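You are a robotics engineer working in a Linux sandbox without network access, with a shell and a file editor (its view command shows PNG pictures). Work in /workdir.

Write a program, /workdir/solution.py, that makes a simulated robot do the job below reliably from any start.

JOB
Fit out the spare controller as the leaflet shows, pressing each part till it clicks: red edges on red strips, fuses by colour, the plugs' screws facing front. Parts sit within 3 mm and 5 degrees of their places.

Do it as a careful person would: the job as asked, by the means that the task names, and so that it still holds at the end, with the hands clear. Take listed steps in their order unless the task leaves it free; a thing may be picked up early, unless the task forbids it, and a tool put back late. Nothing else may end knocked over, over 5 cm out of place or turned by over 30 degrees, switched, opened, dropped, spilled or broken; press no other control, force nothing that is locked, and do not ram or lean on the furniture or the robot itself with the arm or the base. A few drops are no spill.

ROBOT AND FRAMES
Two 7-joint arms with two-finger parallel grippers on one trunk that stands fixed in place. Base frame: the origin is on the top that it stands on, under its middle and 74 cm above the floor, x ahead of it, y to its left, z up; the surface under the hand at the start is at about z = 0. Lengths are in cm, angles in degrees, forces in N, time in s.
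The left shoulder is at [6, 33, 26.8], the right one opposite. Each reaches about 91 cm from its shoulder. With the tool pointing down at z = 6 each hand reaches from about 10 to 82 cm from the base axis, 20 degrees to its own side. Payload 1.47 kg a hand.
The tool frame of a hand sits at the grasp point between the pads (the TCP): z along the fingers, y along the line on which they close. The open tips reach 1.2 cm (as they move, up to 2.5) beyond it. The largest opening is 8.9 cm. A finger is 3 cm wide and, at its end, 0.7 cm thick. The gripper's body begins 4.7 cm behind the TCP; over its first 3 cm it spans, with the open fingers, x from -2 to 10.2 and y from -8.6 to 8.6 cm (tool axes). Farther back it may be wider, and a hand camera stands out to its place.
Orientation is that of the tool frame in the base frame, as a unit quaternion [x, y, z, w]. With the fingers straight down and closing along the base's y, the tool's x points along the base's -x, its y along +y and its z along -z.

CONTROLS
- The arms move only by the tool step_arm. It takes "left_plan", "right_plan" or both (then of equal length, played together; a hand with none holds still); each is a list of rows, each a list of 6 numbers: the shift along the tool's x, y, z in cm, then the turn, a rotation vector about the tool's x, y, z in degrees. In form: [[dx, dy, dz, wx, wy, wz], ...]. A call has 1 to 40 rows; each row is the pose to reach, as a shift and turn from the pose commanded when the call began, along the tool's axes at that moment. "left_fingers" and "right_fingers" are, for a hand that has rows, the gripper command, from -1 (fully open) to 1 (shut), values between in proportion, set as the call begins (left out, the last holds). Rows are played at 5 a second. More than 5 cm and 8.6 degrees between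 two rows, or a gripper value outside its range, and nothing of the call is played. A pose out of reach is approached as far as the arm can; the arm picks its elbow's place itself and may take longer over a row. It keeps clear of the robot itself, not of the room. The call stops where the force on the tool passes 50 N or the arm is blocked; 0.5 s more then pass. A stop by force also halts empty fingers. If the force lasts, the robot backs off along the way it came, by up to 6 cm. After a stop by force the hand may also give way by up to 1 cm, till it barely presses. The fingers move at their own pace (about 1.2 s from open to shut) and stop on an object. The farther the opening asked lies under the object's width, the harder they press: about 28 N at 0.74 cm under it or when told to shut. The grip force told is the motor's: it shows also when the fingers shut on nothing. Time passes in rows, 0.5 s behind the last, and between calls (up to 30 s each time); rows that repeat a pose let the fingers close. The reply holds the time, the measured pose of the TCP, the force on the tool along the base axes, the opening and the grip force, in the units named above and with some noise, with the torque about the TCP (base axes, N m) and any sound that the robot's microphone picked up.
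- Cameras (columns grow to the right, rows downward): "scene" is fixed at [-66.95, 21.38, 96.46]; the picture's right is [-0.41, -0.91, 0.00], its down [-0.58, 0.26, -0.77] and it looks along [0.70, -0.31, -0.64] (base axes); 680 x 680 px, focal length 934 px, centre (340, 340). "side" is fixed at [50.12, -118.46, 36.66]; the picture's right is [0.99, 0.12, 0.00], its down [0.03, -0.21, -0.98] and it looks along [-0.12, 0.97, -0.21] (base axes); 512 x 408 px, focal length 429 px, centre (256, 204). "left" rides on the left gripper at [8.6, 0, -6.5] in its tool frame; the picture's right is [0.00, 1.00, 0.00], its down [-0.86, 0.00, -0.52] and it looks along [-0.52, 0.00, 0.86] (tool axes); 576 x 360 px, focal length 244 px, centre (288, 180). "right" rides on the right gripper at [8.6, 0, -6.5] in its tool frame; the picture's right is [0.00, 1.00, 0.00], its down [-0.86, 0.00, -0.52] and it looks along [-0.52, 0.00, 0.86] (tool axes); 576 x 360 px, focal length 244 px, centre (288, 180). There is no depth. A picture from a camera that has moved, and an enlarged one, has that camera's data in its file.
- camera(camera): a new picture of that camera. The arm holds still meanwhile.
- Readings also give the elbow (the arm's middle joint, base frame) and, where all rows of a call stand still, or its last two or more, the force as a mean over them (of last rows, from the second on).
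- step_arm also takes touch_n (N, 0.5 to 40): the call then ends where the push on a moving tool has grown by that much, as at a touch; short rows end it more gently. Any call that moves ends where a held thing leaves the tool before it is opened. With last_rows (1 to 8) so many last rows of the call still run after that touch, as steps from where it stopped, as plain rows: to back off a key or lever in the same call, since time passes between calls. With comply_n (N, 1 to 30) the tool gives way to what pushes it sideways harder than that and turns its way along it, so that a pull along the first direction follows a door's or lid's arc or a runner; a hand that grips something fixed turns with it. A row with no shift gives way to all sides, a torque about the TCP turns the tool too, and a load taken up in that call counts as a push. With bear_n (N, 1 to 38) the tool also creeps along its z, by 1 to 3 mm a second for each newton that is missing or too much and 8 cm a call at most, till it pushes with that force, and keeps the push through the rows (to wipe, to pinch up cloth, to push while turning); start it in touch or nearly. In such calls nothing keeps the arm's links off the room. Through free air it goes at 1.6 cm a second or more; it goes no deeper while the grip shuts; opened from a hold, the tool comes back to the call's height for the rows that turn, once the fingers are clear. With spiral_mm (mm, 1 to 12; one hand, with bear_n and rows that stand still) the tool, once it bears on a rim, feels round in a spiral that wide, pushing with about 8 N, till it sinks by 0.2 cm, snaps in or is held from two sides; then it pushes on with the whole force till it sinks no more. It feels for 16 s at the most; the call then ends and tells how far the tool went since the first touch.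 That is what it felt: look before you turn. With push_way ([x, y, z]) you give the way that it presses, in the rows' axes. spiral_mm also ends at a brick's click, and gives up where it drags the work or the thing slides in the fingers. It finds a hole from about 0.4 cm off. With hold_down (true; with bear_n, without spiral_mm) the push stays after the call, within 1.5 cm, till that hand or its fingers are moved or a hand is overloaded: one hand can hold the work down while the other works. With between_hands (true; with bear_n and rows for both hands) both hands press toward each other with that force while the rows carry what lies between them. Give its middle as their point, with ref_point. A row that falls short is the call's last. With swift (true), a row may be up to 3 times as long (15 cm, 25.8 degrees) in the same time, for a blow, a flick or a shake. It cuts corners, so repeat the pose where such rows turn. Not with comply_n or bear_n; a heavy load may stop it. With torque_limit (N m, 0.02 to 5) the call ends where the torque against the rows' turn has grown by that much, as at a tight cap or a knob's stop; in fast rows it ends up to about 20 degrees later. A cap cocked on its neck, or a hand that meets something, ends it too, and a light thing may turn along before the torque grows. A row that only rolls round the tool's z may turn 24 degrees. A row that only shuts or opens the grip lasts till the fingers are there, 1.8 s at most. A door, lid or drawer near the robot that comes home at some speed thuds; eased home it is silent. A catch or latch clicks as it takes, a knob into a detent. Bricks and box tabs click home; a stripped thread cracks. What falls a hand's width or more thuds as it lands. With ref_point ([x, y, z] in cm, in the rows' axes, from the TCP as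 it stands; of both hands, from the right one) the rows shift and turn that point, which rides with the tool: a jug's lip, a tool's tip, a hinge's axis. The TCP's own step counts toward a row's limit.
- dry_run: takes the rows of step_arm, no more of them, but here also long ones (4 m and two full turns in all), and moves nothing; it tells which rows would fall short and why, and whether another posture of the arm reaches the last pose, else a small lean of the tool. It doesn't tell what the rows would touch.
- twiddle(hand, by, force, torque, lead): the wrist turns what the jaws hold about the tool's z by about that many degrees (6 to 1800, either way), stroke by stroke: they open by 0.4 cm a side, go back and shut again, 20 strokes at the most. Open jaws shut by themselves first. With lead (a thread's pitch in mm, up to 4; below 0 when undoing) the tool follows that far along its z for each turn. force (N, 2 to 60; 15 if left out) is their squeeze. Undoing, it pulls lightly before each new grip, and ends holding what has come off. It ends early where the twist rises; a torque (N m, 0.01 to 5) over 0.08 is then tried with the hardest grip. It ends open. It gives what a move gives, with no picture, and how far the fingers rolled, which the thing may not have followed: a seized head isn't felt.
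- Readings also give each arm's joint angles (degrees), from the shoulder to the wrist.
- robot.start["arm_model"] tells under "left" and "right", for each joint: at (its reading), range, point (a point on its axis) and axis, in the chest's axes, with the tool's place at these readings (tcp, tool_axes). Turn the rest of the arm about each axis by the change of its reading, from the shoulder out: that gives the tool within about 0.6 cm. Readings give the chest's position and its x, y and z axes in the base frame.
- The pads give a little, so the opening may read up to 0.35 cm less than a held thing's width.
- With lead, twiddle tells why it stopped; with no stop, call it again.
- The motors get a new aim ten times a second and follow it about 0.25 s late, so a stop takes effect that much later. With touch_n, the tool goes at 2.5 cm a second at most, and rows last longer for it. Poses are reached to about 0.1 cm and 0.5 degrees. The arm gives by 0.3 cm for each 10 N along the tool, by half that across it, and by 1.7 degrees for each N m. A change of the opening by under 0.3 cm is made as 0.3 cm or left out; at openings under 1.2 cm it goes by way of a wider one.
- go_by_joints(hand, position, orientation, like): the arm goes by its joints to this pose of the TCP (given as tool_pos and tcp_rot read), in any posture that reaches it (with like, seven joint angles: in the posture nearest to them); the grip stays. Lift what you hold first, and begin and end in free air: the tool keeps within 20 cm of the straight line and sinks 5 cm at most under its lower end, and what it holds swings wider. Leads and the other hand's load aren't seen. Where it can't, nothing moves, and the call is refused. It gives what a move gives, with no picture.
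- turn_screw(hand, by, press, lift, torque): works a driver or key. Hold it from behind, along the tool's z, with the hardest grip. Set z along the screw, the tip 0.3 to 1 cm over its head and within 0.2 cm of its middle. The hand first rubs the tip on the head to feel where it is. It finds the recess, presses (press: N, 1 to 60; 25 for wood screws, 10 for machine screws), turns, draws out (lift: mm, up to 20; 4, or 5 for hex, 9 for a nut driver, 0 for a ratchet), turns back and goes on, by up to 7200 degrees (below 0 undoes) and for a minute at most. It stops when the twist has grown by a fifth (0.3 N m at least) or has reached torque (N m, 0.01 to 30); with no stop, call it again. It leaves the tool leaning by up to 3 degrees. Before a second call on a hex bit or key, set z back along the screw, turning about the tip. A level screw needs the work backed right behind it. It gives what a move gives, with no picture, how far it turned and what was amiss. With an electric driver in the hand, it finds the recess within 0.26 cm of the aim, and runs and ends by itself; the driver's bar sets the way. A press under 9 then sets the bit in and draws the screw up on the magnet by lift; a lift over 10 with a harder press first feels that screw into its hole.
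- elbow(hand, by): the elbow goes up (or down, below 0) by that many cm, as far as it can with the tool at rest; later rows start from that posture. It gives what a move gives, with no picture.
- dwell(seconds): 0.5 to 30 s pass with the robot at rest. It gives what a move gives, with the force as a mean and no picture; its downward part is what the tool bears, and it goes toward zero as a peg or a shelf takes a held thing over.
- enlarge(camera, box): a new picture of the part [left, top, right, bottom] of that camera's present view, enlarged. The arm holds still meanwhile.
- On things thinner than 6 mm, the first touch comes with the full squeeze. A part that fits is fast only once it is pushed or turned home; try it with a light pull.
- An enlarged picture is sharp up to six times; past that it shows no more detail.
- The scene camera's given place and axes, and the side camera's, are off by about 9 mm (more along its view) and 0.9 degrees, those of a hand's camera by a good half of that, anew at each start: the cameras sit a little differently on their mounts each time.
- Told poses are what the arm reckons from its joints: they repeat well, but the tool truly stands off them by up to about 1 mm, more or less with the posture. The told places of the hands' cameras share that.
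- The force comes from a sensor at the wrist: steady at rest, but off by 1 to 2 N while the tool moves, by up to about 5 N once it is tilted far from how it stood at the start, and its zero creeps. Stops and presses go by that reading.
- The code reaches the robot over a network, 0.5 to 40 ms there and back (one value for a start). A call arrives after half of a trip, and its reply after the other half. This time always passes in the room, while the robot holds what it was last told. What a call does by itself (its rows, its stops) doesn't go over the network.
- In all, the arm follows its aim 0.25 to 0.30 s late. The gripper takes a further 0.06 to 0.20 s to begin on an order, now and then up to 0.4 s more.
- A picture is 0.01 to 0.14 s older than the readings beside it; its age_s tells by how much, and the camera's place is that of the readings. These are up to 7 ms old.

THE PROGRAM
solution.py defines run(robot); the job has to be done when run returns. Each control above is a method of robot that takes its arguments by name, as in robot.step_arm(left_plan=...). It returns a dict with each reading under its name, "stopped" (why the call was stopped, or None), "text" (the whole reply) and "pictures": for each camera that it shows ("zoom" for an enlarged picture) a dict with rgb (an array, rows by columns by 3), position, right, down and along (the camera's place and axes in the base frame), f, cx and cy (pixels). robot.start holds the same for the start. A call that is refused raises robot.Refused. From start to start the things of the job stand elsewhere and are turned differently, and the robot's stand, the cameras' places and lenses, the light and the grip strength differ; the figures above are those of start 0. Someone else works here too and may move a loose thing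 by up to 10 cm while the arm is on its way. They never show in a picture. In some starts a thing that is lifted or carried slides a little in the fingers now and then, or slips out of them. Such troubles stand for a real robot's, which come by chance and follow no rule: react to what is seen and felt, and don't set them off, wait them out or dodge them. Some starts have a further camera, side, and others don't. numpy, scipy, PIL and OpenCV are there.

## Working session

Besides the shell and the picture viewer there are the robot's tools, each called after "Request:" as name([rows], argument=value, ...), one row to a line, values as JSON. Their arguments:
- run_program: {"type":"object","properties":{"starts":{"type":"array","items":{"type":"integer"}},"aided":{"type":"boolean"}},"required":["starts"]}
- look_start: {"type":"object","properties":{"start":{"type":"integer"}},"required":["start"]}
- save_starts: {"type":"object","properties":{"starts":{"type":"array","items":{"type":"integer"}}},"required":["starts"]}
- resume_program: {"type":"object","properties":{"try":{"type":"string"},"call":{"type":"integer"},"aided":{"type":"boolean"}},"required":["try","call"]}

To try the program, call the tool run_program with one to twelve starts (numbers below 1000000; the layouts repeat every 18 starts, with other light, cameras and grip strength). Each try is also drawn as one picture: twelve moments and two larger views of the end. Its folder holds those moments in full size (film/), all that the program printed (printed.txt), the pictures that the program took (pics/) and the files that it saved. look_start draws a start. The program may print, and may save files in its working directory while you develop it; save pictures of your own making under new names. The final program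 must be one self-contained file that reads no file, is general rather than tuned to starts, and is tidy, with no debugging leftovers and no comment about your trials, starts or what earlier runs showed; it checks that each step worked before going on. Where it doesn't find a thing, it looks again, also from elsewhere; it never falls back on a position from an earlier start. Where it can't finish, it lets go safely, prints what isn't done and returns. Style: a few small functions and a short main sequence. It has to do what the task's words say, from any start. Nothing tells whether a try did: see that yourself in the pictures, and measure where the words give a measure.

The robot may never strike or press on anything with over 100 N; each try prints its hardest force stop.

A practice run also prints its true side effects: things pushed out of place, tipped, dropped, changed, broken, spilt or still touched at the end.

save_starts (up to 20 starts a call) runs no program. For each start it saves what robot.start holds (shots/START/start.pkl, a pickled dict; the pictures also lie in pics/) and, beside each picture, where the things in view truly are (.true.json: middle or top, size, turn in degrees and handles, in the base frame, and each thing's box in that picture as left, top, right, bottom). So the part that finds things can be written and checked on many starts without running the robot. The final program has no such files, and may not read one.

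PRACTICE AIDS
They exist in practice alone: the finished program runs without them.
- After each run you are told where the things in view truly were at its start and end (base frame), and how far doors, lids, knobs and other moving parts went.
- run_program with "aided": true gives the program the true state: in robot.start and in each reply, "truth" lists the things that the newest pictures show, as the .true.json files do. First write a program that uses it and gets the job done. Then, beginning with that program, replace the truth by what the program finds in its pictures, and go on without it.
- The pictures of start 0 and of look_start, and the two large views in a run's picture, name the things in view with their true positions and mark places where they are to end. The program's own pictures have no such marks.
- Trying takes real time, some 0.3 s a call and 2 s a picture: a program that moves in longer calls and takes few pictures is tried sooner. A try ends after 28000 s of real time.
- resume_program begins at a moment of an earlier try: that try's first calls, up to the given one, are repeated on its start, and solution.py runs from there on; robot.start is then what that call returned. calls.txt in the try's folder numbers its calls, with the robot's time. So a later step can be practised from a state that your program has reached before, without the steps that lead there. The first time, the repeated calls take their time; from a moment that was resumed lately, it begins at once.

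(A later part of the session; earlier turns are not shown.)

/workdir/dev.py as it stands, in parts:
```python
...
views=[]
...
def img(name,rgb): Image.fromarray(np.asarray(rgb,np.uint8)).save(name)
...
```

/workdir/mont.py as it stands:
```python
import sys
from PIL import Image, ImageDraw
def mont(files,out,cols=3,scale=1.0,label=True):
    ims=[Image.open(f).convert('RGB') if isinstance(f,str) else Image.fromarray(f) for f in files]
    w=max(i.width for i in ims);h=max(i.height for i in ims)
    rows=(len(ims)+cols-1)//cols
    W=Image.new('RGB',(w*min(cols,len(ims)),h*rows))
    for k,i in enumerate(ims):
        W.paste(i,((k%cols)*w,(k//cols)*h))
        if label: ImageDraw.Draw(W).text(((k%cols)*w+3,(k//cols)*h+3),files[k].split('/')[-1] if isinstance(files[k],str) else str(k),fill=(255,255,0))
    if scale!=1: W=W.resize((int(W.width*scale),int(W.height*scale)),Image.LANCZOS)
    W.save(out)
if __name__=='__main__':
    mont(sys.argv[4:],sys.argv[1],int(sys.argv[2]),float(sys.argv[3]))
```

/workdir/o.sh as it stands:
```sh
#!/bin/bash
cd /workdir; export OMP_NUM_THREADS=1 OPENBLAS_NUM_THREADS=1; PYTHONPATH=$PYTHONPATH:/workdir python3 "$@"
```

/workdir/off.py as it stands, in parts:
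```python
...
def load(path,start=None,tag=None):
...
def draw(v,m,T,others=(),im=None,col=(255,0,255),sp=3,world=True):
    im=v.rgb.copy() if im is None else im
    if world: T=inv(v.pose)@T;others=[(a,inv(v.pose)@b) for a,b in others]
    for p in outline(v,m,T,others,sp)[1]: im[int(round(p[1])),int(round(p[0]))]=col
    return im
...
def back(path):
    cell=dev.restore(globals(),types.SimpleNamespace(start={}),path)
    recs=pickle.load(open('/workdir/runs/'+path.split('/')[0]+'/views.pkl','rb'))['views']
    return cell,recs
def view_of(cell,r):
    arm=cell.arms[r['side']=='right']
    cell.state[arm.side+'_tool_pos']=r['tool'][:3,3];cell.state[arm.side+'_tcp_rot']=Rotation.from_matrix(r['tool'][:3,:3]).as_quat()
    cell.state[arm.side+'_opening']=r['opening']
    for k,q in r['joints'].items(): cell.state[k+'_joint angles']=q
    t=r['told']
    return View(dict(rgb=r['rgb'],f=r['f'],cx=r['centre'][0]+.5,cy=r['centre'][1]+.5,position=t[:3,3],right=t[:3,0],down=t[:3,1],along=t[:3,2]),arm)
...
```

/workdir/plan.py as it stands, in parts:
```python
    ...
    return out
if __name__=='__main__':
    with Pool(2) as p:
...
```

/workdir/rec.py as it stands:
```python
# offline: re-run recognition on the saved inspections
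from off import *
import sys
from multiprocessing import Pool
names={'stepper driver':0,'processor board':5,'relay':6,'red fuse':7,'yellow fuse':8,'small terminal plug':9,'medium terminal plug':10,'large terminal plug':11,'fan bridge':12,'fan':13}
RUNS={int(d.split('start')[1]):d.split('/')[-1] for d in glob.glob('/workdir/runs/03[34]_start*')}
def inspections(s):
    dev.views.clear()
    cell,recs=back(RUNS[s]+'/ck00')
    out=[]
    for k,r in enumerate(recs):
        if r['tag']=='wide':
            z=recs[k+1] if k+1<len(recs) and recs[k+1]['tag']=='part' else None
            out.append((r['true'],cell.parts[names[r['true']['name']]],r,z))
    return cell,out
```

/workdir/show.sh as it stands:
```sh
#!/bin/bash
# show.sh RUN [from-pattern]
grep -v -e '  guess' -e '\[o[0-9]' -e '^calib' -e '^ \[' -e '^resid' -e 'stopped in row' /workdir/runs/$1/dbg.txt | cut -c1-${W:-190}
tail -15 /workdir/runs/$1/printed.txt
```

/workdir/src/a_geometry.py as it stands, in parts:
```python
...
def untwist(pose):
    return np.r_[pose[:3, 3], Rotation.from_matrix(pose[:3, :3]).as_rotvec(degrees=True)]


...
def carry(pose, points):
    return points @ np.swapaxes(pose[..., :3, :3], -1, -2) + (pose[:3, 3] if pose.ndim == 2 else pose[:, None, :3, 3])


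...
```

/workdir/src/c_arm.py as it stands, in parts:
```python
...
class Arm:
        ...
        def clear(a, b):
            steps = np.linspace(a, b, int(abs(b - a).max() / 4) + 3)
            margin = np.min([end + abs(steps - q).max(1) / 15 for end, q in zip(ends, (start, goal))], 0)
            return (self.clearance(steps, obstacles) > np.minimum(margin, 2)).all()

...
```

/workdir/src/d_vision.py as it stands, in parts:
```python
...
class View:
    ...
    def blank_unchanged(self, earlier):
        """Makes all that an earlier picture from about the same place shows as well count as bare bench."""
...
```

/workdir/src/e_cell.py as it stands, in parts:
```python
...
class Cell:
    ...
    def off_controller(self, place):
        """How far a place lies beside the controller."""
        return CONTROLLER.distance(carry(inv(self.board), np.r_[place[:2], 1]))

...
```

```bash
cd /workdir; ls runs | tail -5; W=170 ./show.sh 039_start25; cat runs/039_start25/dbg.txt | head; ls runs/039_start20; tail -5 runs/039_start20/dbg.txt; free -m
```

```text
038_start34
038_start35
039_start24
039_start25
039_start39
Stopped: the controller can't be seen well enough. Not fitted: stepper driver 1, stepper driver 2, stepper driver 3, stepper driver 4, stepper driver 5, processor board, relay, red fuse, yellow fuse, 3-pole plug, 4-pole plug, 6-pole plug, fan bridge, fan
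calib left [ 17.607  -3.571  -0.863   0.216   2.975 -90.989] 0.41982192 18.2
calib left [ 18.348  -3.048  -0.369   0.16   -0.295 -89.367] 0.7700116 20.2
calib left [ 18.489  -4.295  -0.4     1.473   4.239 -90.405] 0.42602304 22.4
calib left [ 18.441  -4.277  -0.306  -1.536   1.061 -89.413] 0.40408584 28.3
calib left [ 18.374  -3.966   0.338   0.432   3.883 -88.303] 0.3430583 30.4
calib right [ 19.726  -3.993  -0.561   0.299  -0.303 -90.044] 0.8452075 36.9
calib right [ 19.422  -3.58   -1.321   0.1    -0.127 -90.141] 0.80346 39.4
calib right [ 19.581  -4.697  -0.583   0.415   1.559 -89.872] 0.43655613 41.4
calib right [ 18.649  -4.645   1.621   7.233  -4.536 -90.3  ] 0.20429598 48.0
calib right [ 18.851  -3.823   0.877   0.488   0.421 -90.43 ] 0.31068295 50.1
               total        used        free      shared  buff/cache   available
Mem:            3984         317        3713          13         155        3667
Swap:              0           0           0ls: cannot access 'runs/039_start20': No such file or directory
tail: cannot open 'runs/039_start20/dbg.txt' for reading: No such file or directory
```

```bash
cd /workdir; for s in 39 24; do echo "#### $s"; grep -e '^=====' -e '^stray' -e '^TROUBLE' -e '^ways' -e '^FITTED' -e '^hover' -e '^grasp' runs/039_start$s/dbg.txt | sed 's/Sighting(colour=//g; s/place=array//g; s/np.float64//g' | cut -c1-165 | awk '/test drop/{f=1} /^=====/{f=0} f' | grep -v 'nowhere' | uniq | head -95; done
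```

```text
#### 39
TROUBLE stepper driver 3 test drop t=487
strays []
ways ['2.3 r low 1.4', '4.3 r low 1.4', '4.3 r low 1.4', '5.1 r low 1.4']
hover right [ 0.   -0.03  0.02 -0.07  0.41  0.21] share 0.71 tilt 15
grasp 2.05 2.03 24.4 [ 1.6  0.7 -0.4]
FITTED stepper driver 3 True t=601
TROUBLE processor board test drop t=1510
strays []
ways ['3.9 l low 1.4', '4.1 r low 1.4']
hover left [ 0.02  0.05  0.    0.02  0.03 -0.07] share 0.75 tilt 0
grasp 2.88 2.85 20.7 [ 0.1 -0.1  0.6]
TROUBLE processor board the hands find no way to pass the processor board t=1560
strays ['black', ([ 33.402, -28.328,   1.   ]), area=(0.3031696864171214))]
strays []
ways ['2.7 r low 1.4', '3.3 l low 1.4', '4.7 r low 1.4', '5.1 l low 1.4']
hover right [-0.01  0.02  0.01  0.13 -0.05  0.04] share 0.76 tilt 0
grasp 2.84 2.85 25.0 [ 0.   0.1 -0.6]
FITTED processor board True t=1693
TROUBLE relay test drop t=1774
strays []
ways ['2.9 r low 1.4', '3.6 r low 1.4']
hover right [ 0.02 -0.02  0.02  0.62 -0.38  0.16] share 0.70 tilt 0
grasp 1.8 1.72 24.7 [ 0.  -0.1 -0.6]
TROUBLE relay the relay slipped out of the fingers t=1869
strays []
ways ['3.4 r low 1.4', '3.4 r low 1.4']
hover right [ 0.04  0.03 -0.07  1.05  0.17 -0.05] share 0.88 tilt 1
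grasp 2.3 2.27 21.4 [ 0.2  0.  -0.8]
FITTED relay True t=1985
TROUBLE red fuse test drop t=2039
strays ['red', ([ 34.601, -17.963,   1.   ]), area=(2.2020950007330247))]
strays ['red', ([ 29.228, -23.635,   1.   ]), area=(0.2688338099606271)), 'red', ([ 35.057, -17.837,   1.   ]), area=(1.572271207302505))]
stray [[34.6, -18.1, 1.6], [34.6, -18.0, 1.6]] [ 33.9 -17.    1.5  96.8 -52.5  82.3] quality 0.61
ways []
TROUBLE red fuse no hand can get at the red fuse t=2051
strays ['red', ([ 34.715, -17.895,   1.   ]), area=(2.2364112580917817))]
strays ['red', ([ 30.272, -25.328,   1.   ]), area=(0.3244182595720094)), 'red', ([ 35.045, -17.831,   1.   ]), area=(1.605142656084521))]
stray [[34.7, -18.0, 1.4], [34.7, -18.0, 1.4]] [ 34.1 -16.9   1.4  96.5 -53.6  82. ] quality 0.59
ways []
TROUBLE red fuse no hand can get at the red fuse t=2087
strays ['red', ([ 34.714, -17.893,   1.   ]), area=(2.2174827328396014))]
strays ['red', ([ 35.009, -17.82 ,   1.   ]), area=(1.633525486806067))]
stray [[34.7, -18.0, 1.4], [34.7, -17.9, 1.4]] [ 34.1 -16.9   1.3  96.5 -52.5  81.9] quality 0.61
ways []
TROUBLE red fuse no hand can get at the red fuse t=2124
strays ['red', ([ 34.726, -17.857,   1.   ]), area=(2.198023596167931))]
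strays ['red', ([ 29.468, -24.23 ,   1.   ]), area=(2.5145723033903122)), 'red', ([ 35.058, -17.79 ,   1.   ]), area=(1.6203234758170384))]
stray [[34.7, -17.7, 0.6], [29.7, -24.2, 0.6]] [ 35.1 -18.2  -0.2  -7.3 -25.5 -62.2] quality 0.37
ways []
TROUBLE red fuse no hand can get at the red fuse t=2160
strays ['red', ([ 34.704, -17.917,   1.   ]), area=(2.234585029673819))]
strays ['red', ([ 29.717, -24.428,   1.   ]), area=(1.0637205263975826)), 'red', ([ 35.018, -17.806,   1.   ]), area=(1.5394027624744653))]
stray [[34.7, -18.0, 1.4], [34.7, -17.9, 1.4]] [ 34.  -17.    1.4  97.1 -52.2  81.8] quality 0.62
ways []
TROUBLE red fuse no hand can get at the red fuse t=2196
strays ['red', ([ 34.739, -17.88 ,   1.   ]), area=(2.198335910694002))]
strays ['red', ([ 29.495, -24.233,   1.   ]), area=(2.6577201268649335)), 'red', ([ 35.056, -17.807,   1.   ]), area=(1.5904642731159804))]
stray [[34.7, -17.8, 0.6], [29.7, -24.2, 0.6]] [ 35.9 -18.5   0.4 -72.6 -12.5  64.9] quality 0.46
ways []
TROUBLE red fuse no hand can get at the red fuse t=2232
TROUBLE GIVEN UP the red fuse could not be handled
TROUBLE 3-pole plug test drop t=2631
strays ['green', ([ 33.19 , -25.265,   1.   ]), area=(2.4554223836920492))]
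strays ['green', ([ 36.897, -32.374,   1.   ]), area=(0.3535900579135985)), 'green', ([ 34.623, -30.105,   1.   ]), area=(0.9291216089905197)), 'green', ([ 39.526, -
stray [[34.1, -25.5, 6.8], [39.9, -28.3, 6.8]] [  34.1  -26.1    7.8  -31.3 -147.2  -64.6] quality 0.00
strays ['green', ([ 33.189, -25.271,   1.   ]), area=(2.4175847149351517))]
strays ['green', ([ 32.882, -23.42 ,   1.   ]), area=(0.6125499513758227))]
stray [[33.6, -25.4, 3.2], [33.2, -25.3, 3.2]] [ 32.6 -25.9   3.2 -25.5 109.1  26.8] quality 0.26
strays ['green', ([ 33.222, -25.215,   1.   ]), area=(2.4502007563929555))]
strays ['green', ([ 32.454, -23.715,   1.   ]), area=(0.37473542484428324))]
stray [[33.5, -25.3, 2.8], [32.8, -25.2, 2.8]] [ 33.3 -25.6   3.9 -56.4 157.   10.3] quality 0.32
ways []
ways ['4.3 r loose 1.4', '4.5 r loose 1.4', '4.7 l loose 1.4', '4.9 r loose 1.4']
hover right [-0.01 -0.28 -0.   -0.03 -0.02  0.35] share 0.09 tilt 23
TROUBLE 3-pole plug the 3-pole plug is no longer where it was t=3027
strays ['green', ([ 33.183, -25.251,   1.   ]), area=(2.413424853922649))]
strays ['green', ([ 32.857, -23.269,   1.   ]), area=(0.2994623070169635))]
stray [[33.6, -25.3, 3.4], [33.3, -25.4, 3.4]] [  34.   -25.5    4.    75.8 -137.5  -12.6] quality 0.26
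strays ['green', ([ 33.177, -25.292,   1.   ]), area=(2.426368471037265))]
strays ['green', ([ 32.876, -23.297,   1.   ]), area=(0.3519050423338537))]
stray [[33.6, -25.4, 3.4], [33.3, -25.4, 3.4]] [ 33.2 -25.7   4.3 -34.5 159.5  13.7] quality 0.22
strays ['green', ([ 33.208, -25.254,   1.   ]), area=(2.444227586482024))]
strays ['green', ([ 32.858, -23.293,   1.   ]), area=(0.3331499675894779))]
stray [[33.6, -25.3, 3.4], [33.3, -25.4, 3.4]] [ 33.5 -25.6   4.1 -24.2 172.7  24.1] quality 0.17
TROUBLE GIVEN UP the 3-pole plug could not be handled
TROUBLE 4-pole plug test drop t=3692
strays ['green', ([ 37.67 , -27.588,   1.   ]), area=(2.4919476188252156)), 'green', ([ 36.697, -26.738,   1.   ]), area=(0.6445424103013665))]
strays ['green', ([ 36.175, -28.751,   1.   ]), area=(0.4444938780590159)), 'green', ([ 38.834, -28.023,   1.   ]), area=(0.5424947211698959)), 'green', ([ 37.373, -
stray [[37.6, -27.5, 2.4], [37.3, -27.6, 2.4]] [ 38.1 -27.9   2.  -81.8 -46.4  32.9] quality 0.75
ways []
TROUBLE 4-pole plug no hand can get at the 4-pole plug t=3706
strays ['green', ([ 37.682, -27.569,   1.   ]), area=(2.473327671896463)), 'green', ([ 36.702, -26.73 ,   1.   ]), area=(0.6861733561884971))]
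strays ['green', ([ 36.219, -28.605,   1.   ]), area=(0.3125053294302389)), 'green', ([ 38.592, -27.957,   1.   ]), area=(0.283886526096721)), 'green', ([ 37.259, -2
stray [[37.6, -27.5, 2.4], [37.2, -27.6, 2.4]] [ 38.  -28.    2.  -81.5 -40.3  39.7] quality 0.78
ways []
#### 24
TROUBLE stepper driver 3 test drop t=577
strays []
ways ['4.1 l low 1.4', '4.9 l low 1.4', '5.4 r low 1.4', '6.3 r low 1.4']
hover left [ 0.01 -0.06  0.01 -0.1  -0.24  0.14] share 0.92 tilt 15
grasp 2.04 2.03 27.9 [0.9 0.3 0.5]
FITTED stepper driver 3 True t=704
TROUBLE stepper driver 5 test drop t=923
strays []
TROUBLE GIVEN UP the stepper driver 5 could not be handled
TROUBLE processor board test drop t=1479
strays ['black', ([ 29.046, -17.685,   1.   ]), area=(13.033461733027373))]
strays ['black', ([ 29.218, -19.347,   1.   ]), area=(8.150363583757704))]
stray [[29.0, -17.5, 3.0], [28.4, -17.7, 3.0]] [ 28.5 -18.3   3.5 -51.6 129.7  24.7] quality 0.66
ways []
ways ['2.2 l loose 1.4', '2.2 r loose 1.4', '2.5 l loose 1.4', '2.7 r loose 1.4']
hover left [ 0.1   0.06 -0.09  1.44 -0.06  0.34] share 0.42 tilt 18
TROUBLE processor board the fingers met something beside the processor board t=1539
strays ['black', ([ 29.027, -17.918,   1.   ]), area=(11.736189166298006)), 'black', ([ 30.058, -23.595,   1.   ]), area=(1.113426259067233)), 'black', ([ 34.556, -2
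strays ['black', ([ 29.064, -19.35 ,   1.   ]), area=(8.570113870211669))]
stray [[29.0, -17.7, 2.6], [28.4, -18.1, 2.6]] [ 28.6 -18.4   3.5 -54.3 130.3  24.7] quality 0.64
ways []
ways ['2.7 l loose 1.4', '2.7 l loose 1.4', '2.8 r loose 1.4', '2.9 r loose 1.4']
hover left [ 0.16  0.08 -0.15  0.76  0.14  0.25] share 0.64 tilt 3
TROUBLE processor board the fingers met something beside the processor board t=1594
strays ['black', ([ 28.947, -17.972,   1.   ]), area=(11.555740337130837))]
strays ['black', ([ 29.109, -19.389,   1.   ]), area=(8.824563709263963))]
stray [[28.9, -17.8, 2.6], [28.5, -18.1, 2.6]] [ 28.5 -18.4   3.5 -54.6 130.1  24.4] quality 0.64
ways []
ways ['2.0 r loose 1.4', '2.7 l loose 1.4', '2.7 r loose 1.4', '2.8 l loose 1.4']
hover right [ 0.16  0.03 -0.15  1.1  -0.13  0.25] share 0.56 tilt 18
TROUBLE processor board the fingers met something beside the processor board t=1649
strays ['black', ([ 28.957, -17.959,   1.   ]), area=(11.652709163980655))]
strays ['black', ([ 29.109, -19.43 ,   1.   ]), area=(8.54927496036717))]
stray [[28.9, -17.8, 2.8], [28.4, -18.0, 2.8]] [ 28.5 -18.4   3.5 -54.7 130.2  24.4] quality 0.62
ways []
ways ['2.5 r loose 1.4', '2.6 l loose 1.4', '2.6 l loose 1.4', '2.7 r loose 1.4']
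hover right [ 0.18  0.07 -0.15  1.29 -0.55 -0.14] share 0.42 tilt 18
TROUBLE processor board the fingers met something beside the processor board t=1697
strays ['black', ([ 26.731, -13.256,   1.   ]), area=(0.32362984440345377)), 'black', ([ 29.038, -18.033,   1.   ]), area=(10.853442753796081)), 'black', ([ 26.733, 
strays ['black', ([ 29.014, -19.421,   1.   ]), area=(9.059565522593168))]
stray [[29.0, -17.9, 2.6], [28.4, -18.1, 2.6]] [ 28.4 -18.2   3.  -41.4 126.8  -2.5] quality 0.60
ways []
ways ['4.3 l loose 1.4', '5.2 l loose 0.6', '5.5 r loose 1.4', '5.6 l loose 1.4']
hover left [ 0.12 -0.09 -0.09 -3.02 -1.22 -4.09] share 0.41 tilt 23
TROUBLE processor board the fingers met something beside the processor board t=1747
strays ['black', ([ 28.967, -18.009,   1.   ]), area=(12.057366548957019)), 'black', ([ 32.223, -25.699,   1.   ]), area=(0.47700145896853635))]
strays ['black', ([ 29.215, -19.544,   1.   ]), area=(8.781838160065382))]
stray [[28.9, -17.8, 2.8], [28.5, -18.1, 2.8]] [ 28.6 -18.5   3.5 -54.8 131.3  25.5] quality 0.64
ways []
ways ['2.4 r loose 1.4', '2.5 l loose 1.4', '3.0 l loose 1.4', '3.2 r loose 1.4']
hover right [ 0.21  0.05 -0.18  1.03  0.27 -0.07] share 0.50 tilt 18
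TROUBLE processor board the fingers met something beside the processor board t=1801
TROUBLE GIVEN UP the processor board could not be handled
TROUBLE relay test drop t=1881
strays []
ways []
ways ['1.4 l loose 1.4', '1.5 l loose 1.4', '1.8 l loose 1.4', '2.0 l loose 1.4']
hover left [ 0.11  0.01  0.07  0.12 -0.03  0.08] share 0.76 tilt 0
grasp 3.2 3.1900000000000084 28.0 [0.4 1.  1.9]
strays []
ways ['2.2 r low 1.4', '3.5 l low 1.4', '4.1 l low 1.4', '4.5 r low 1.4']
hover right [ 0.02 -0.    0.07 -0.23 -0.41 -0.45] share 0.89 tilt 2
grasp 2.32 2.27 27.6 [ 0.3 -1.3 -0.3]
FITTED relay True t=2047
TROUBLE red fuse test drop t=2089
strays []
ways ['3.4 l low 1.4', '4.6 l low 1.4']
hover left [ 0.01 -0.06 -0.04 -0.04 -0.6   0.29] share 0.93 tilt 1
grasp 1.8 1.8 19.5 [0.1 0.4 0.4]
FITTED red fuse True t=2202
TROUBLE yellow fuse test drop t=2317
strays []
ways []
ways ['2.4 l loose 1.4', '2.5 l loose 1.4', '2.6 l loose 1.4', '2.7 l loose 1.4']
hover left [-0.   -0.04  0.05  0.26 -0.17 -0.12] share 0.87 tilt 3
grasp 0.72 1.8850000000000122 0.0 [-0.4  1.4  1.4]
TROUBLE yellow fuse the fingers missed the yellow fuse t=2370
strays []
ways []
ways ['2.0 l loose 1.4', '2.3 l loose 1.4', '2.5 l loose 1.4', '2.6 l loose 1.4']
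hover left [ 0.   -0.01  0.06  0.12 -0.25 -0.25] share 0.87 tilt 3
grasp 0.68 1.8850000000000122 0.0 [0.3 1.1 1.4]
TROUBLE yellow fuse the fingers missed the yellow fuse t=2406
strays []
ways []
ways ['2.6 l loose 1.4', '3.0 l loose 1.4', '3.2 l loose 1.4', '3.3 l loose 1.4']
hover left [-0.   -0.04  0.07  0.07 -0.2  -0.22] share 0.87 tilt 2
grasp 0.8 1.8850000000000122 0.1 [-0.6  1.5  1.8]
TROUBLE yellow fuse the fingers missed the yellow fuse t=2448
strays []
ways []
ways ['3.1 l loose 1.4', '3.6 l loose 1.4', '3.6 l loose 1.4', '4.7 l loose 1.4']
hover left [ 0.   -0.03  0.06  0.31 -0.32 -0.29] share 0.89 tilt 3
grasp 0.72 1.8850000000000122 0.1 [-0.3  1.3  1.1]
TROUBLE yellow fuse the fingers missed the yellow fuse t=2487
```

```bash
cd /workdir; cat > drops.py <<'E'
from off import *
from rec import names
def cases(run):
    dev.views.clear()
    cell,recs=back(run+'/ck00');out=[];refs=[];last=None
    for k,r in enumerate(recs):
        if r['tag']=='ref':
            refs=(refs+[r])[-2:];last=None
        if r['tag']=='again' and last!=r['part']:
            pair=[r]+[x for x in recs[k+1:k+2] if x['tag']=='again' and abs(x['told']-r['told']).max()>1]
            last=r['part'];out.append((r['part'],refs,pair))
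    return cell,out
def truth(r):
    t=r['truth'];return t['things'] if isinstance(t,dict) else t
def setup(cell,r):
    for p,f in zip(cell.parts,r['fitted']): p.fitted=f
if __name__=='__main__':
    allc={}
    for run in sys.argv[1:]:
        cell,cs=cases(run);pickle.dump(cs,open(f'v/drops_{run}.pkl','wb'));ims=[]
        for name,refs,pair in cs:
            setup(cell,pair[0])
            loose=[x for x in truth(pair[0]) if cell.off_controller(np.array(x['centre']))<2 and (x.get('tilt',0)>8 or abs((x['yaw']-untwist(cell.board)[5]+45)%90-45)>4)]
            print(run,name,len(pair),[(x['name'],carry(inv(cell.board),np.array(x['centre'],float)).round(1).tolist(),x.get('tilt')) for x in loose])
            if not loose: continue
            row=[]
            for e,r in zip(refs,pair):
                e=view_of(cell,e);v=view_of(cell,r);v.blank_unchanged(e)
                im=v.rgb.copy();im[v.bench]//=3
                cv2.putText(im,name,(110,20),0,.6,(255,255,0),1);row.append(im[:,100:476])
            ims+=row+[row[0]*0]*(2-len(row))
        ims+=[ims[0]*0]*(-len(ims)%4)
        dev.img(f'v/drops_{run}.png',np.vstack([np.hstack(ims[k:k+4]) for k in range(0,len(ims),4)]))
E
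./o.sh drops.py 039_start39 039_start24
```

```text
039_start39 stepper driver 3 1 [('stepper driver', [-0.4, 2.2, 2.4], 144)]
039_start39 stepper driver 4 1 [('stepper driver', [-1.2, 3.2, 1.9], 105)]
039_start39 stepper driver 5 1 [('stepper driver', [-1.2, 3.2, 1.9], 105)]
039_start39 processor board 1 [('stepper driver', [-1.2, 3.2, 1.9], 105)]
039_start39 relay 1 [('stepper driver', [-1.2, 3.2, 1.9], 105)]
039_start39 red fuse 2 [('stepper driver', [-1.1, 3.1, 1.9], 105), ('red fuse', [-5.9, 3.2, 1.4], 87)]
039_start39 yellow fuse 1 [('stepper driver', [-1.1, 3.1, 1.9], 105), ('red fuse', [-5.9, 3.2, 1.4], 87)]
039_start39 3-pole plug 2 [('stepper driver', [-1.1, 3.1, 1.9], 105), ('red fuse', [-5.9, 3.2, 1.4], 87), ('small terminal plug', [-1.3, -3.0, 2.0], 90)]
039_start39 4-pole plug 2 [('stepper driver', [-1.1, 3.1, 1.9], 105), ('red fuse', [-5.9, 3.2, 1.4], 87), ('small terminal plug', [-1.3, -3.0, 2.0], 90), ('medium terminal plug', [2.8, -1.5, 1.9], 90)]
039_start39 6-pole plug 2 [('stepper driver', [-1.1, 3.1, 1.9], 105), ('red fuse', [-5.9, 3.2, 1.4], 87), ('small terminal plug', [-1.3, -3.0, 2.0], 90), ('medium terminal plug', [2.8, -1.5, 1.9], 90), ('large terminal plug', [-3.7, -1.3, 2.2], 37)]
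039_start39 fan bridge 1 [('stepper driver', [-1.1, 3.1, 1.9], 105), ('red fuse', [-5.9, 3.2, 1.4], 87), ('small terminal plug', [-1.6, -2.5, 2.0], 90), ('medium terminal plug', [2.8, -1.5, 1.9], 90), ('fan bridge', [3.1, -3.7, 3.1], 16)]
039_start39 fan 1 [('stepper driver', [-1.1, 3.1, 1.9], 105), ('red fuse', [-5.9, 3.2, 1.4], 87), ('small terminal plug', [-1.6, -2.5, 2.0], 90), ('medium terminal plug', [2.8, -1.5, 1.9], 90)]
039_start24 stepper driver 2 1 []
039_start24 stepper driver 3 1 []
039_start24 stepper driver 5 1 [('stepper driver', [-1.7, -3.1, 2.4], 143)]
039_start24 processor board 2 [('stepper driver', [-1.9, -3.5, 2.3], 180), ('processor board', [0.1, -1.1, 3.2], 137)]
039_start24 relay 1 []
039_start24 red fuse 1 [('stepper driver', [-2.6, -3.3, 2.3], 180), ('processor board', [0.2, -1.2, 3.1], 139)]
039_start24 yellow fuse 1 [('stepper driver', [-2.6, -3.3, 2.3], 180), ('processor board', [0.2, -1.2, 3.1], 139)]
039_start24 3-pole plug 1 [('stepper driver', [-2.6, -3.3, 2.3], 180), ('processor board', [0.2, -1.2, 3.1], 139)]
039_start24 4-pole plug 1 [('stepper driver', [-2.6, -3.3, 2.3], 180), ('processor board', [-0.1, -1.2, 3.1], 138)]
039_start24 6-pole plug 2 [('stepper driver', [-2.6, -3.3, 2.3], 180), ('processor board', [0.0, -1.2, 3.2], 138), ('large terminal plug', [2.9, -2.1, 2.7], 90)]
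039_start24 fan bridge 1 [('stepper driver', [-2.6, -3.3, 2.3], 180), ('processor board', [0.1, -1.1, 3.2], 138), ('large terminal plug', [2.8, -2.0, 2.7], 90)]
039_start24 fan 2 []
```

View /workdir/v/drops_039_start39.png

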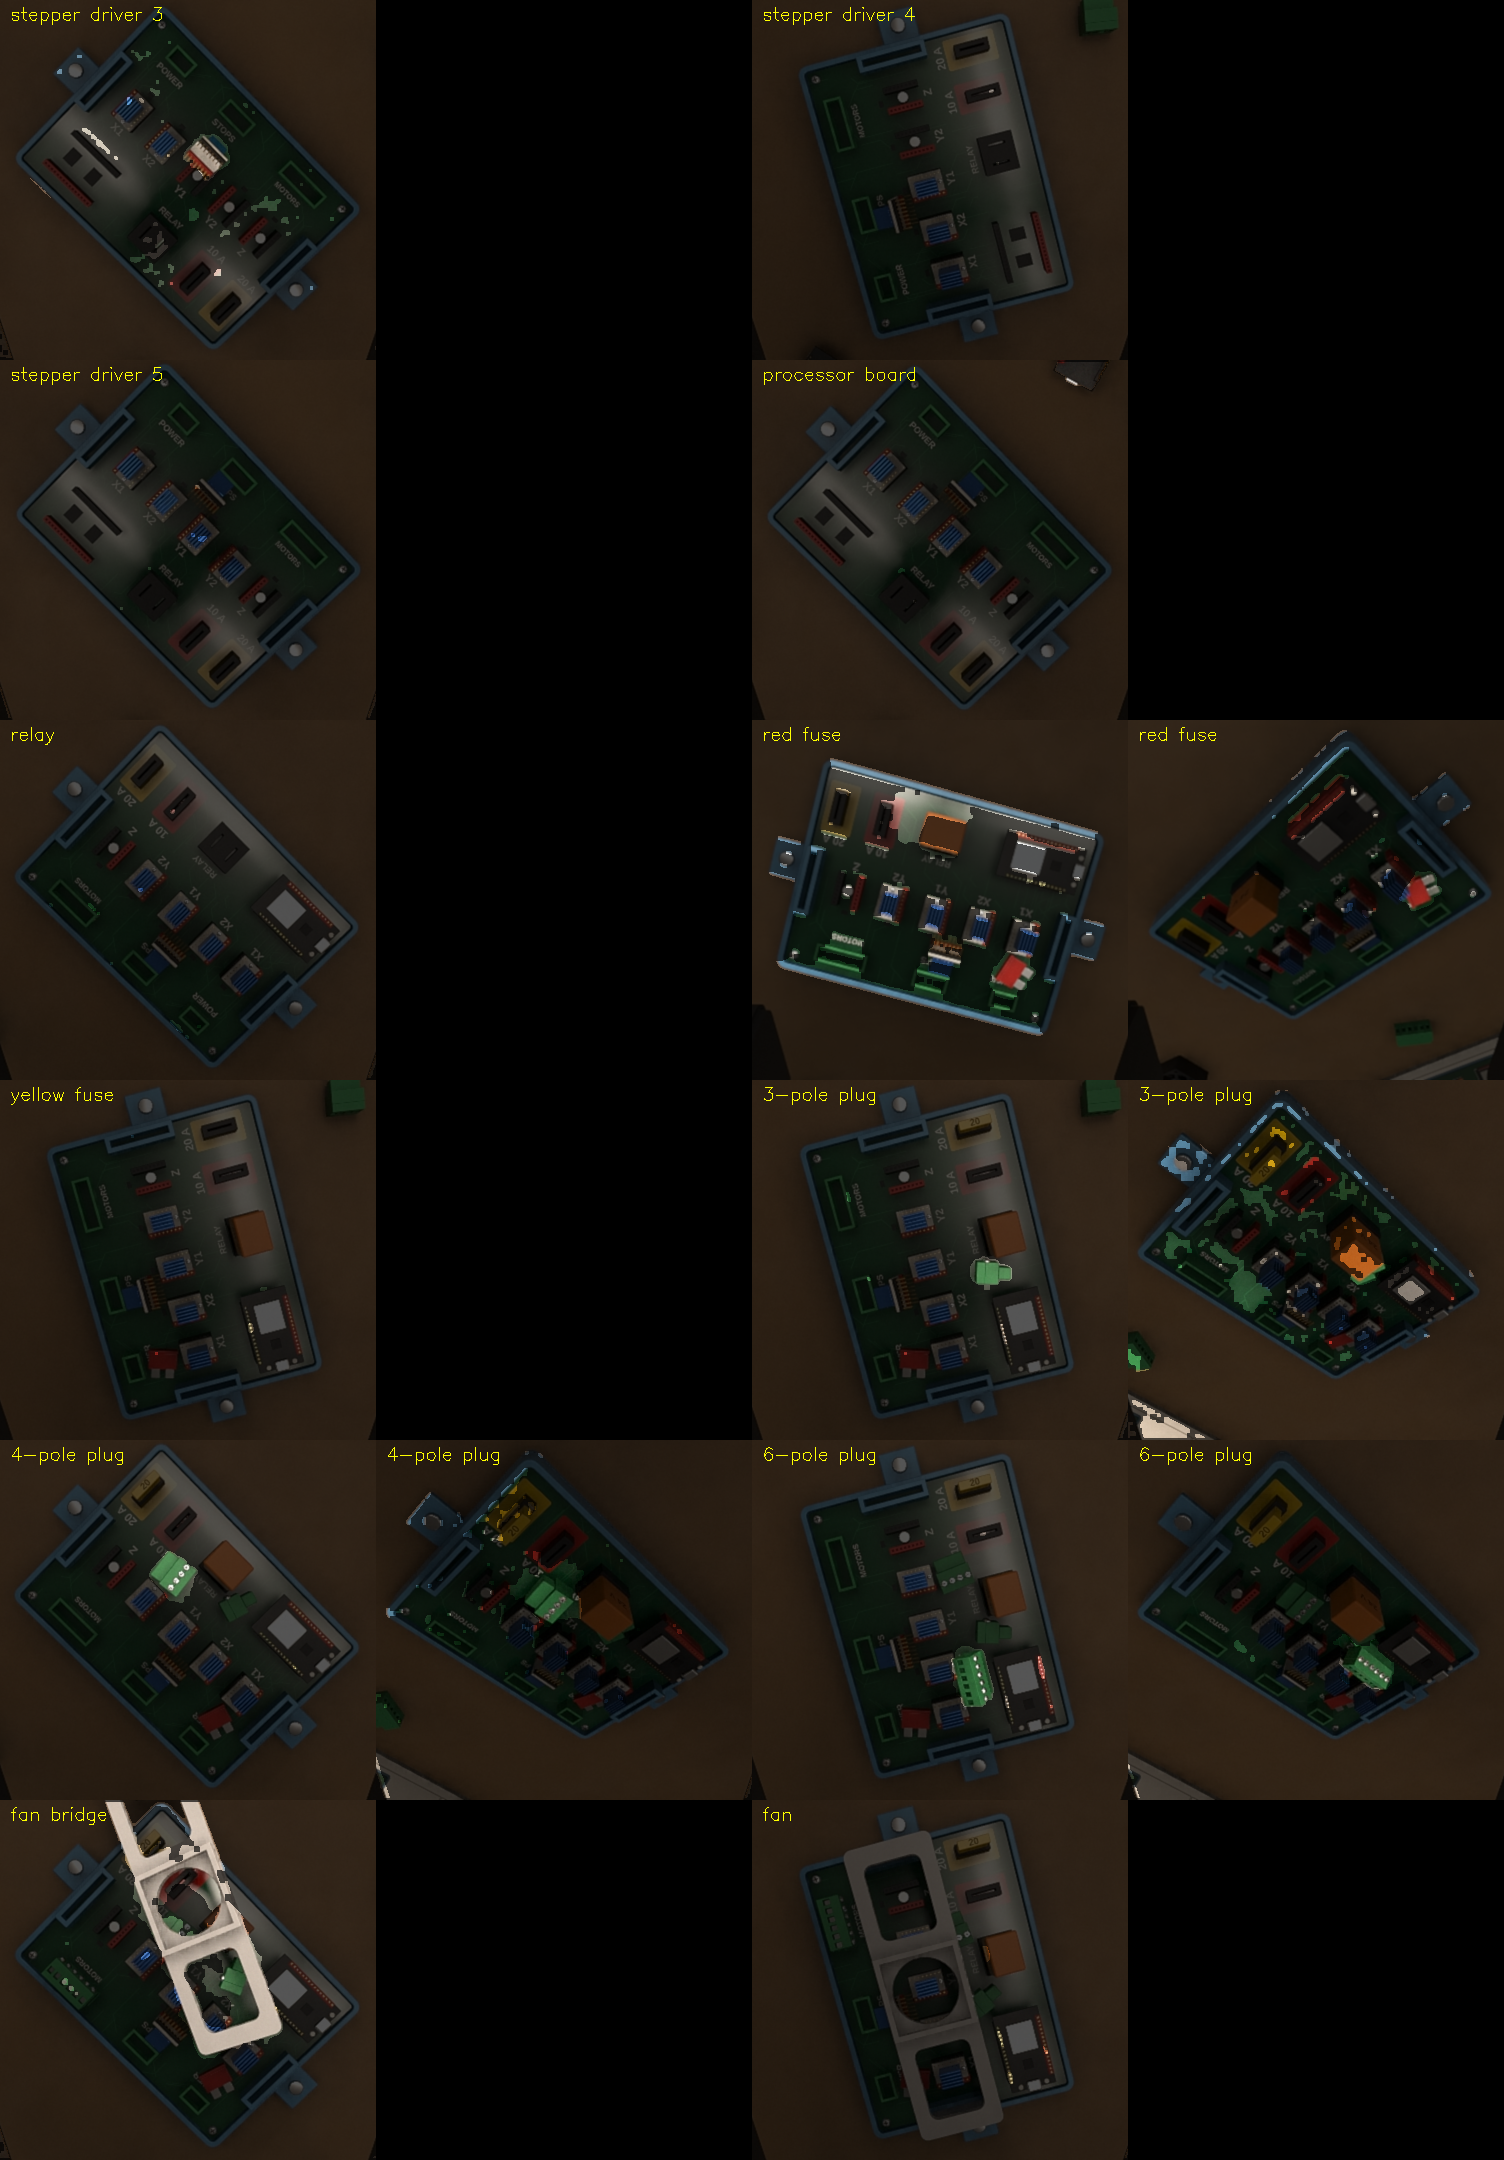

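```bash
cd /workdir; grep -A14 'yellow fuse test drop' runs/039_start24/dbg.txt | grep -v guess | cut -c1-170; awk '/yellow fuse test drop/{f=1} f&&/^hover/{c++} f&&c==1' runs/039_start24/dbg.txt | grep -v guess | head -8 | cut -c1-200; awk '/bridge test drop/{f=1} f' runs/039_start24/dbg.txt | grep -v -e guess -e '^  bear' -e '^track' -e '\[o' | cut -c1-150 | head -16;  cat > /tmp/t.py <<'E'
from drops import *
cell,recs=back('039_start24/ck00')
ims=[]
for name in('yellow fuse','fan bridge','processor board'):
    R=[r for r in recs if r['tag']=='hover' and r['part']==name][1:3]
    for r in R:
        setup(cell,r);v=view_of(cell,r);p=[p for p in cell.parts if p.name==name][0]
        ims.append(draw(v,p.model,r['pose']));print(name,untwist(r['pose']).round(1),untwist(r['tool']).round(1),[x for x in truth(r) if x['name']==name])
dev.img('v/a.png',np.vstack([np.hstack(ims[k:k+2]) for k in(0,2,4)]))
for name,refs,pair in pickle.load(open('v/drops_039_start39.pkl','rb')):
    print(name,[untwist(inv(a['told'])@b['told']).round(2).tolist() for a,b in zip(refs,pair)])
E
./o.sh /tmp/t.py
```

```text
TROUBLE yellow fuse test drop t=2317
strays []
inspect right [40.4 -2.9  1. ] yellow fuse quality 0.80 t=2345 False
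ways []
ways ['2.4 l loose 1.4', '2.5 l loose 1.4', '2.6 l loose 1.4', '2.7 l loose 1.4']
hover left [-0.   -0.04  0.05  0.26 -0.17 -0.12] share 0.87 tilt 3
table at 0.02697389101905312
hover left [-0.   -0.04  0.05  0.26 -0.17 -0.12] share 0.87 tilt 3
table at 0.02697389101905312
   ~ step_arm #1696 t=2368.4 ['stopped in row 1 (left hand): the held thing left the tool; the commanded pose is now the measured o']
grasp 0.72 1.8850000000000122 0.0 [-0.4  1.4  1.4]
TROUBLE yellow fuse the fingers missed the yellow fuse t=2370
strays []
inspect right [42.3 -4.   1. ] yellow fuse quality 0.82 t=2384 False
ways []
TROUBLE fan bridge test drop t=3799
strays []
inspect right [ 30.1 -14.1   1. ] fan bridge quality 0.20 t=3810 False
inspect right [36.5 -7.5  1. ] fan bridge quality 0.79 t=3825 False
ways []
ways ['3.3 r loose 1.4', '3.9 r loose 1.4', '4.0 r loose 1.4', '4.0 r loose 1.4']
hover right [ 0.02 -0.03 -0.01 -0.48 -0.07  0.05] share 0.78 tilt 15
grasp 0.4 1.2995843410421983 25.9 [-0.3 -2.7  0.6]
TROUBLE fan bridge the fingers missed the fan bridge t=3852
strays []
inspect right [36.2 -7.6  1. ] fan bridge quality 0.77 t=3864 False
ways []
ways ['3.3 r loose 1.4', '4.1 r loose 1.4', '4.1 r loose 1.4', '4.2 r loose 1.4']
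hover right [-0.02 -0.03 -0.01  0.64  0.13 -0.07] share 0.76 tilt 15
grasp 0.4 1.2878535453512256 26.3 [-0.7 -2.6  0.2]
TROUBLE fan bridge the fingers missed the fan bridge t=3888
yellow fuse [ 25.    3.2   0.2   8.1 -87.6   7.3] [ 25.3   3.2   7.  -15.2 178.4   1.4] [{'name': 'yellow fuse', 'centre': [24.0, 3.0, 0.2], 'size': [0.5, 1.9, 1.9], 'yaw': 10.0, 'tilt': 87, 'foot_top_z': [-0.1, 0.5]}]
yellow fuse [ 41.6  -3.7   0.2 -24.7 -85.  -25.5] [  41.1   -3.2    7.1   86.7 -156.3   -3.4] [{'name': 'yellow fuse', 'centre': [40.7, -3.2, 0.2], 'size': [0.5, 1.9, 1.9], 'yaw': 148.0, 'tilt': 87, 'foot_top_z': [-0.1, 0.5]}]
fan bridge [  30.1  -45.     0.    -0.     0.3 -100.8] [  30.   -45.    10.   114.6 -138.8   -0.5] [{'name': 'fan bridge', 'centre': [30.0, -45.1, 2.2], 'size': [16.6, 4.8, 4.3], 'yaw': -101.0, 'tilt': 0, 'foot_top_z': [0.0, 4.3]}]
fan bridge [ 37.3  -8.7   4.4  81.8 160.    1.2] [ 31.7  -0.9   8.  -53.5 165.7 -21.6] [{'name': 'fan bridge', 'centre': [37.3, -8.8, 2.2], 'size': [16.6, 4.8, 4.3], 'yaw': -54.0, 'tilt': 180, 'foot_top_z': [0.0, 4.3]}]
processor board [ 24.    3.2  -0.   -0.5  -0.8 176.8] [  24.     3.2    7.1 -123.1  130.5    0.4] [{'name': 'processor board', 'centre': [24.0, 3.1, 0.7], 'size': [5.1, 2.9, 1.3], 'yaw': 177.0, 'tilt': 0, 'foot_top_z': [0.0, 1.3]}]
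processor board [ 28.5 -18.3   3.5 -51.6 129.7  24.7] [ 29.9 -17.4   9.2 160.8  67.1 -27.4] [{'name': 'processor board', 'centre': [28.7, -18.1, 3.2], 'size': [5.1, 2.9, 1.3], 'yaw': -138.0, 'tilt': 137, 'foot_top_z': [1.0, 5.4]}]
stepper driver 3 [[-0.03, -0.04, 0.02, -0.18, -0.04, 0.05]]
stepper driver 4 [[-0.04, -0.01, -0.01, 0.1, 0.04, -0.05]]
stepper driver 5 [[0.03, -0.05, -0.02, -0.07, -0.39, -0.22]]
processor board [[-0.04, -0.02, -0.0, -0.04, -0.1, -0.01]]
relay [[0.03, 0.04, -0.03, -0.06, -0.21, 0.12]]
red fuse [[0.12, -0.01, -0.01, -0.09, -0.02, 0.06], [0.02, 0.02, 0.0, 0.14, -0.08, -0.01]]
yellow fuse [[-0.06, 0.07, -0.01, 0.2, 0.11, -0.02]]
3-pole plug [[-0.07, 0.02, -0.01, -0.01, -0.06, -0.25], [0.08, 0.05, 0.0, 0.01, -0.17, 0.18]]
4-pole plug [[-0.04, 0.06, 0.03, 0.03, -0.08, -0.04], [-0.01, 0.02, -0.06, -0.14, -0.31, 0.11]]
6-pole plug [[-0.09, -0.03, 0.02, 0.0, 0.27, -0.19], [-0.03, 0.02, -0.02, -0.05, -0.15, -0.03]]
fan bridge [[-0.09, 0.03, -0.08, -0.05, -0.02, -0.21]]
fan [[-0.03, -0.03, -0.0, -0.1, 0.24, -0.03]]
```

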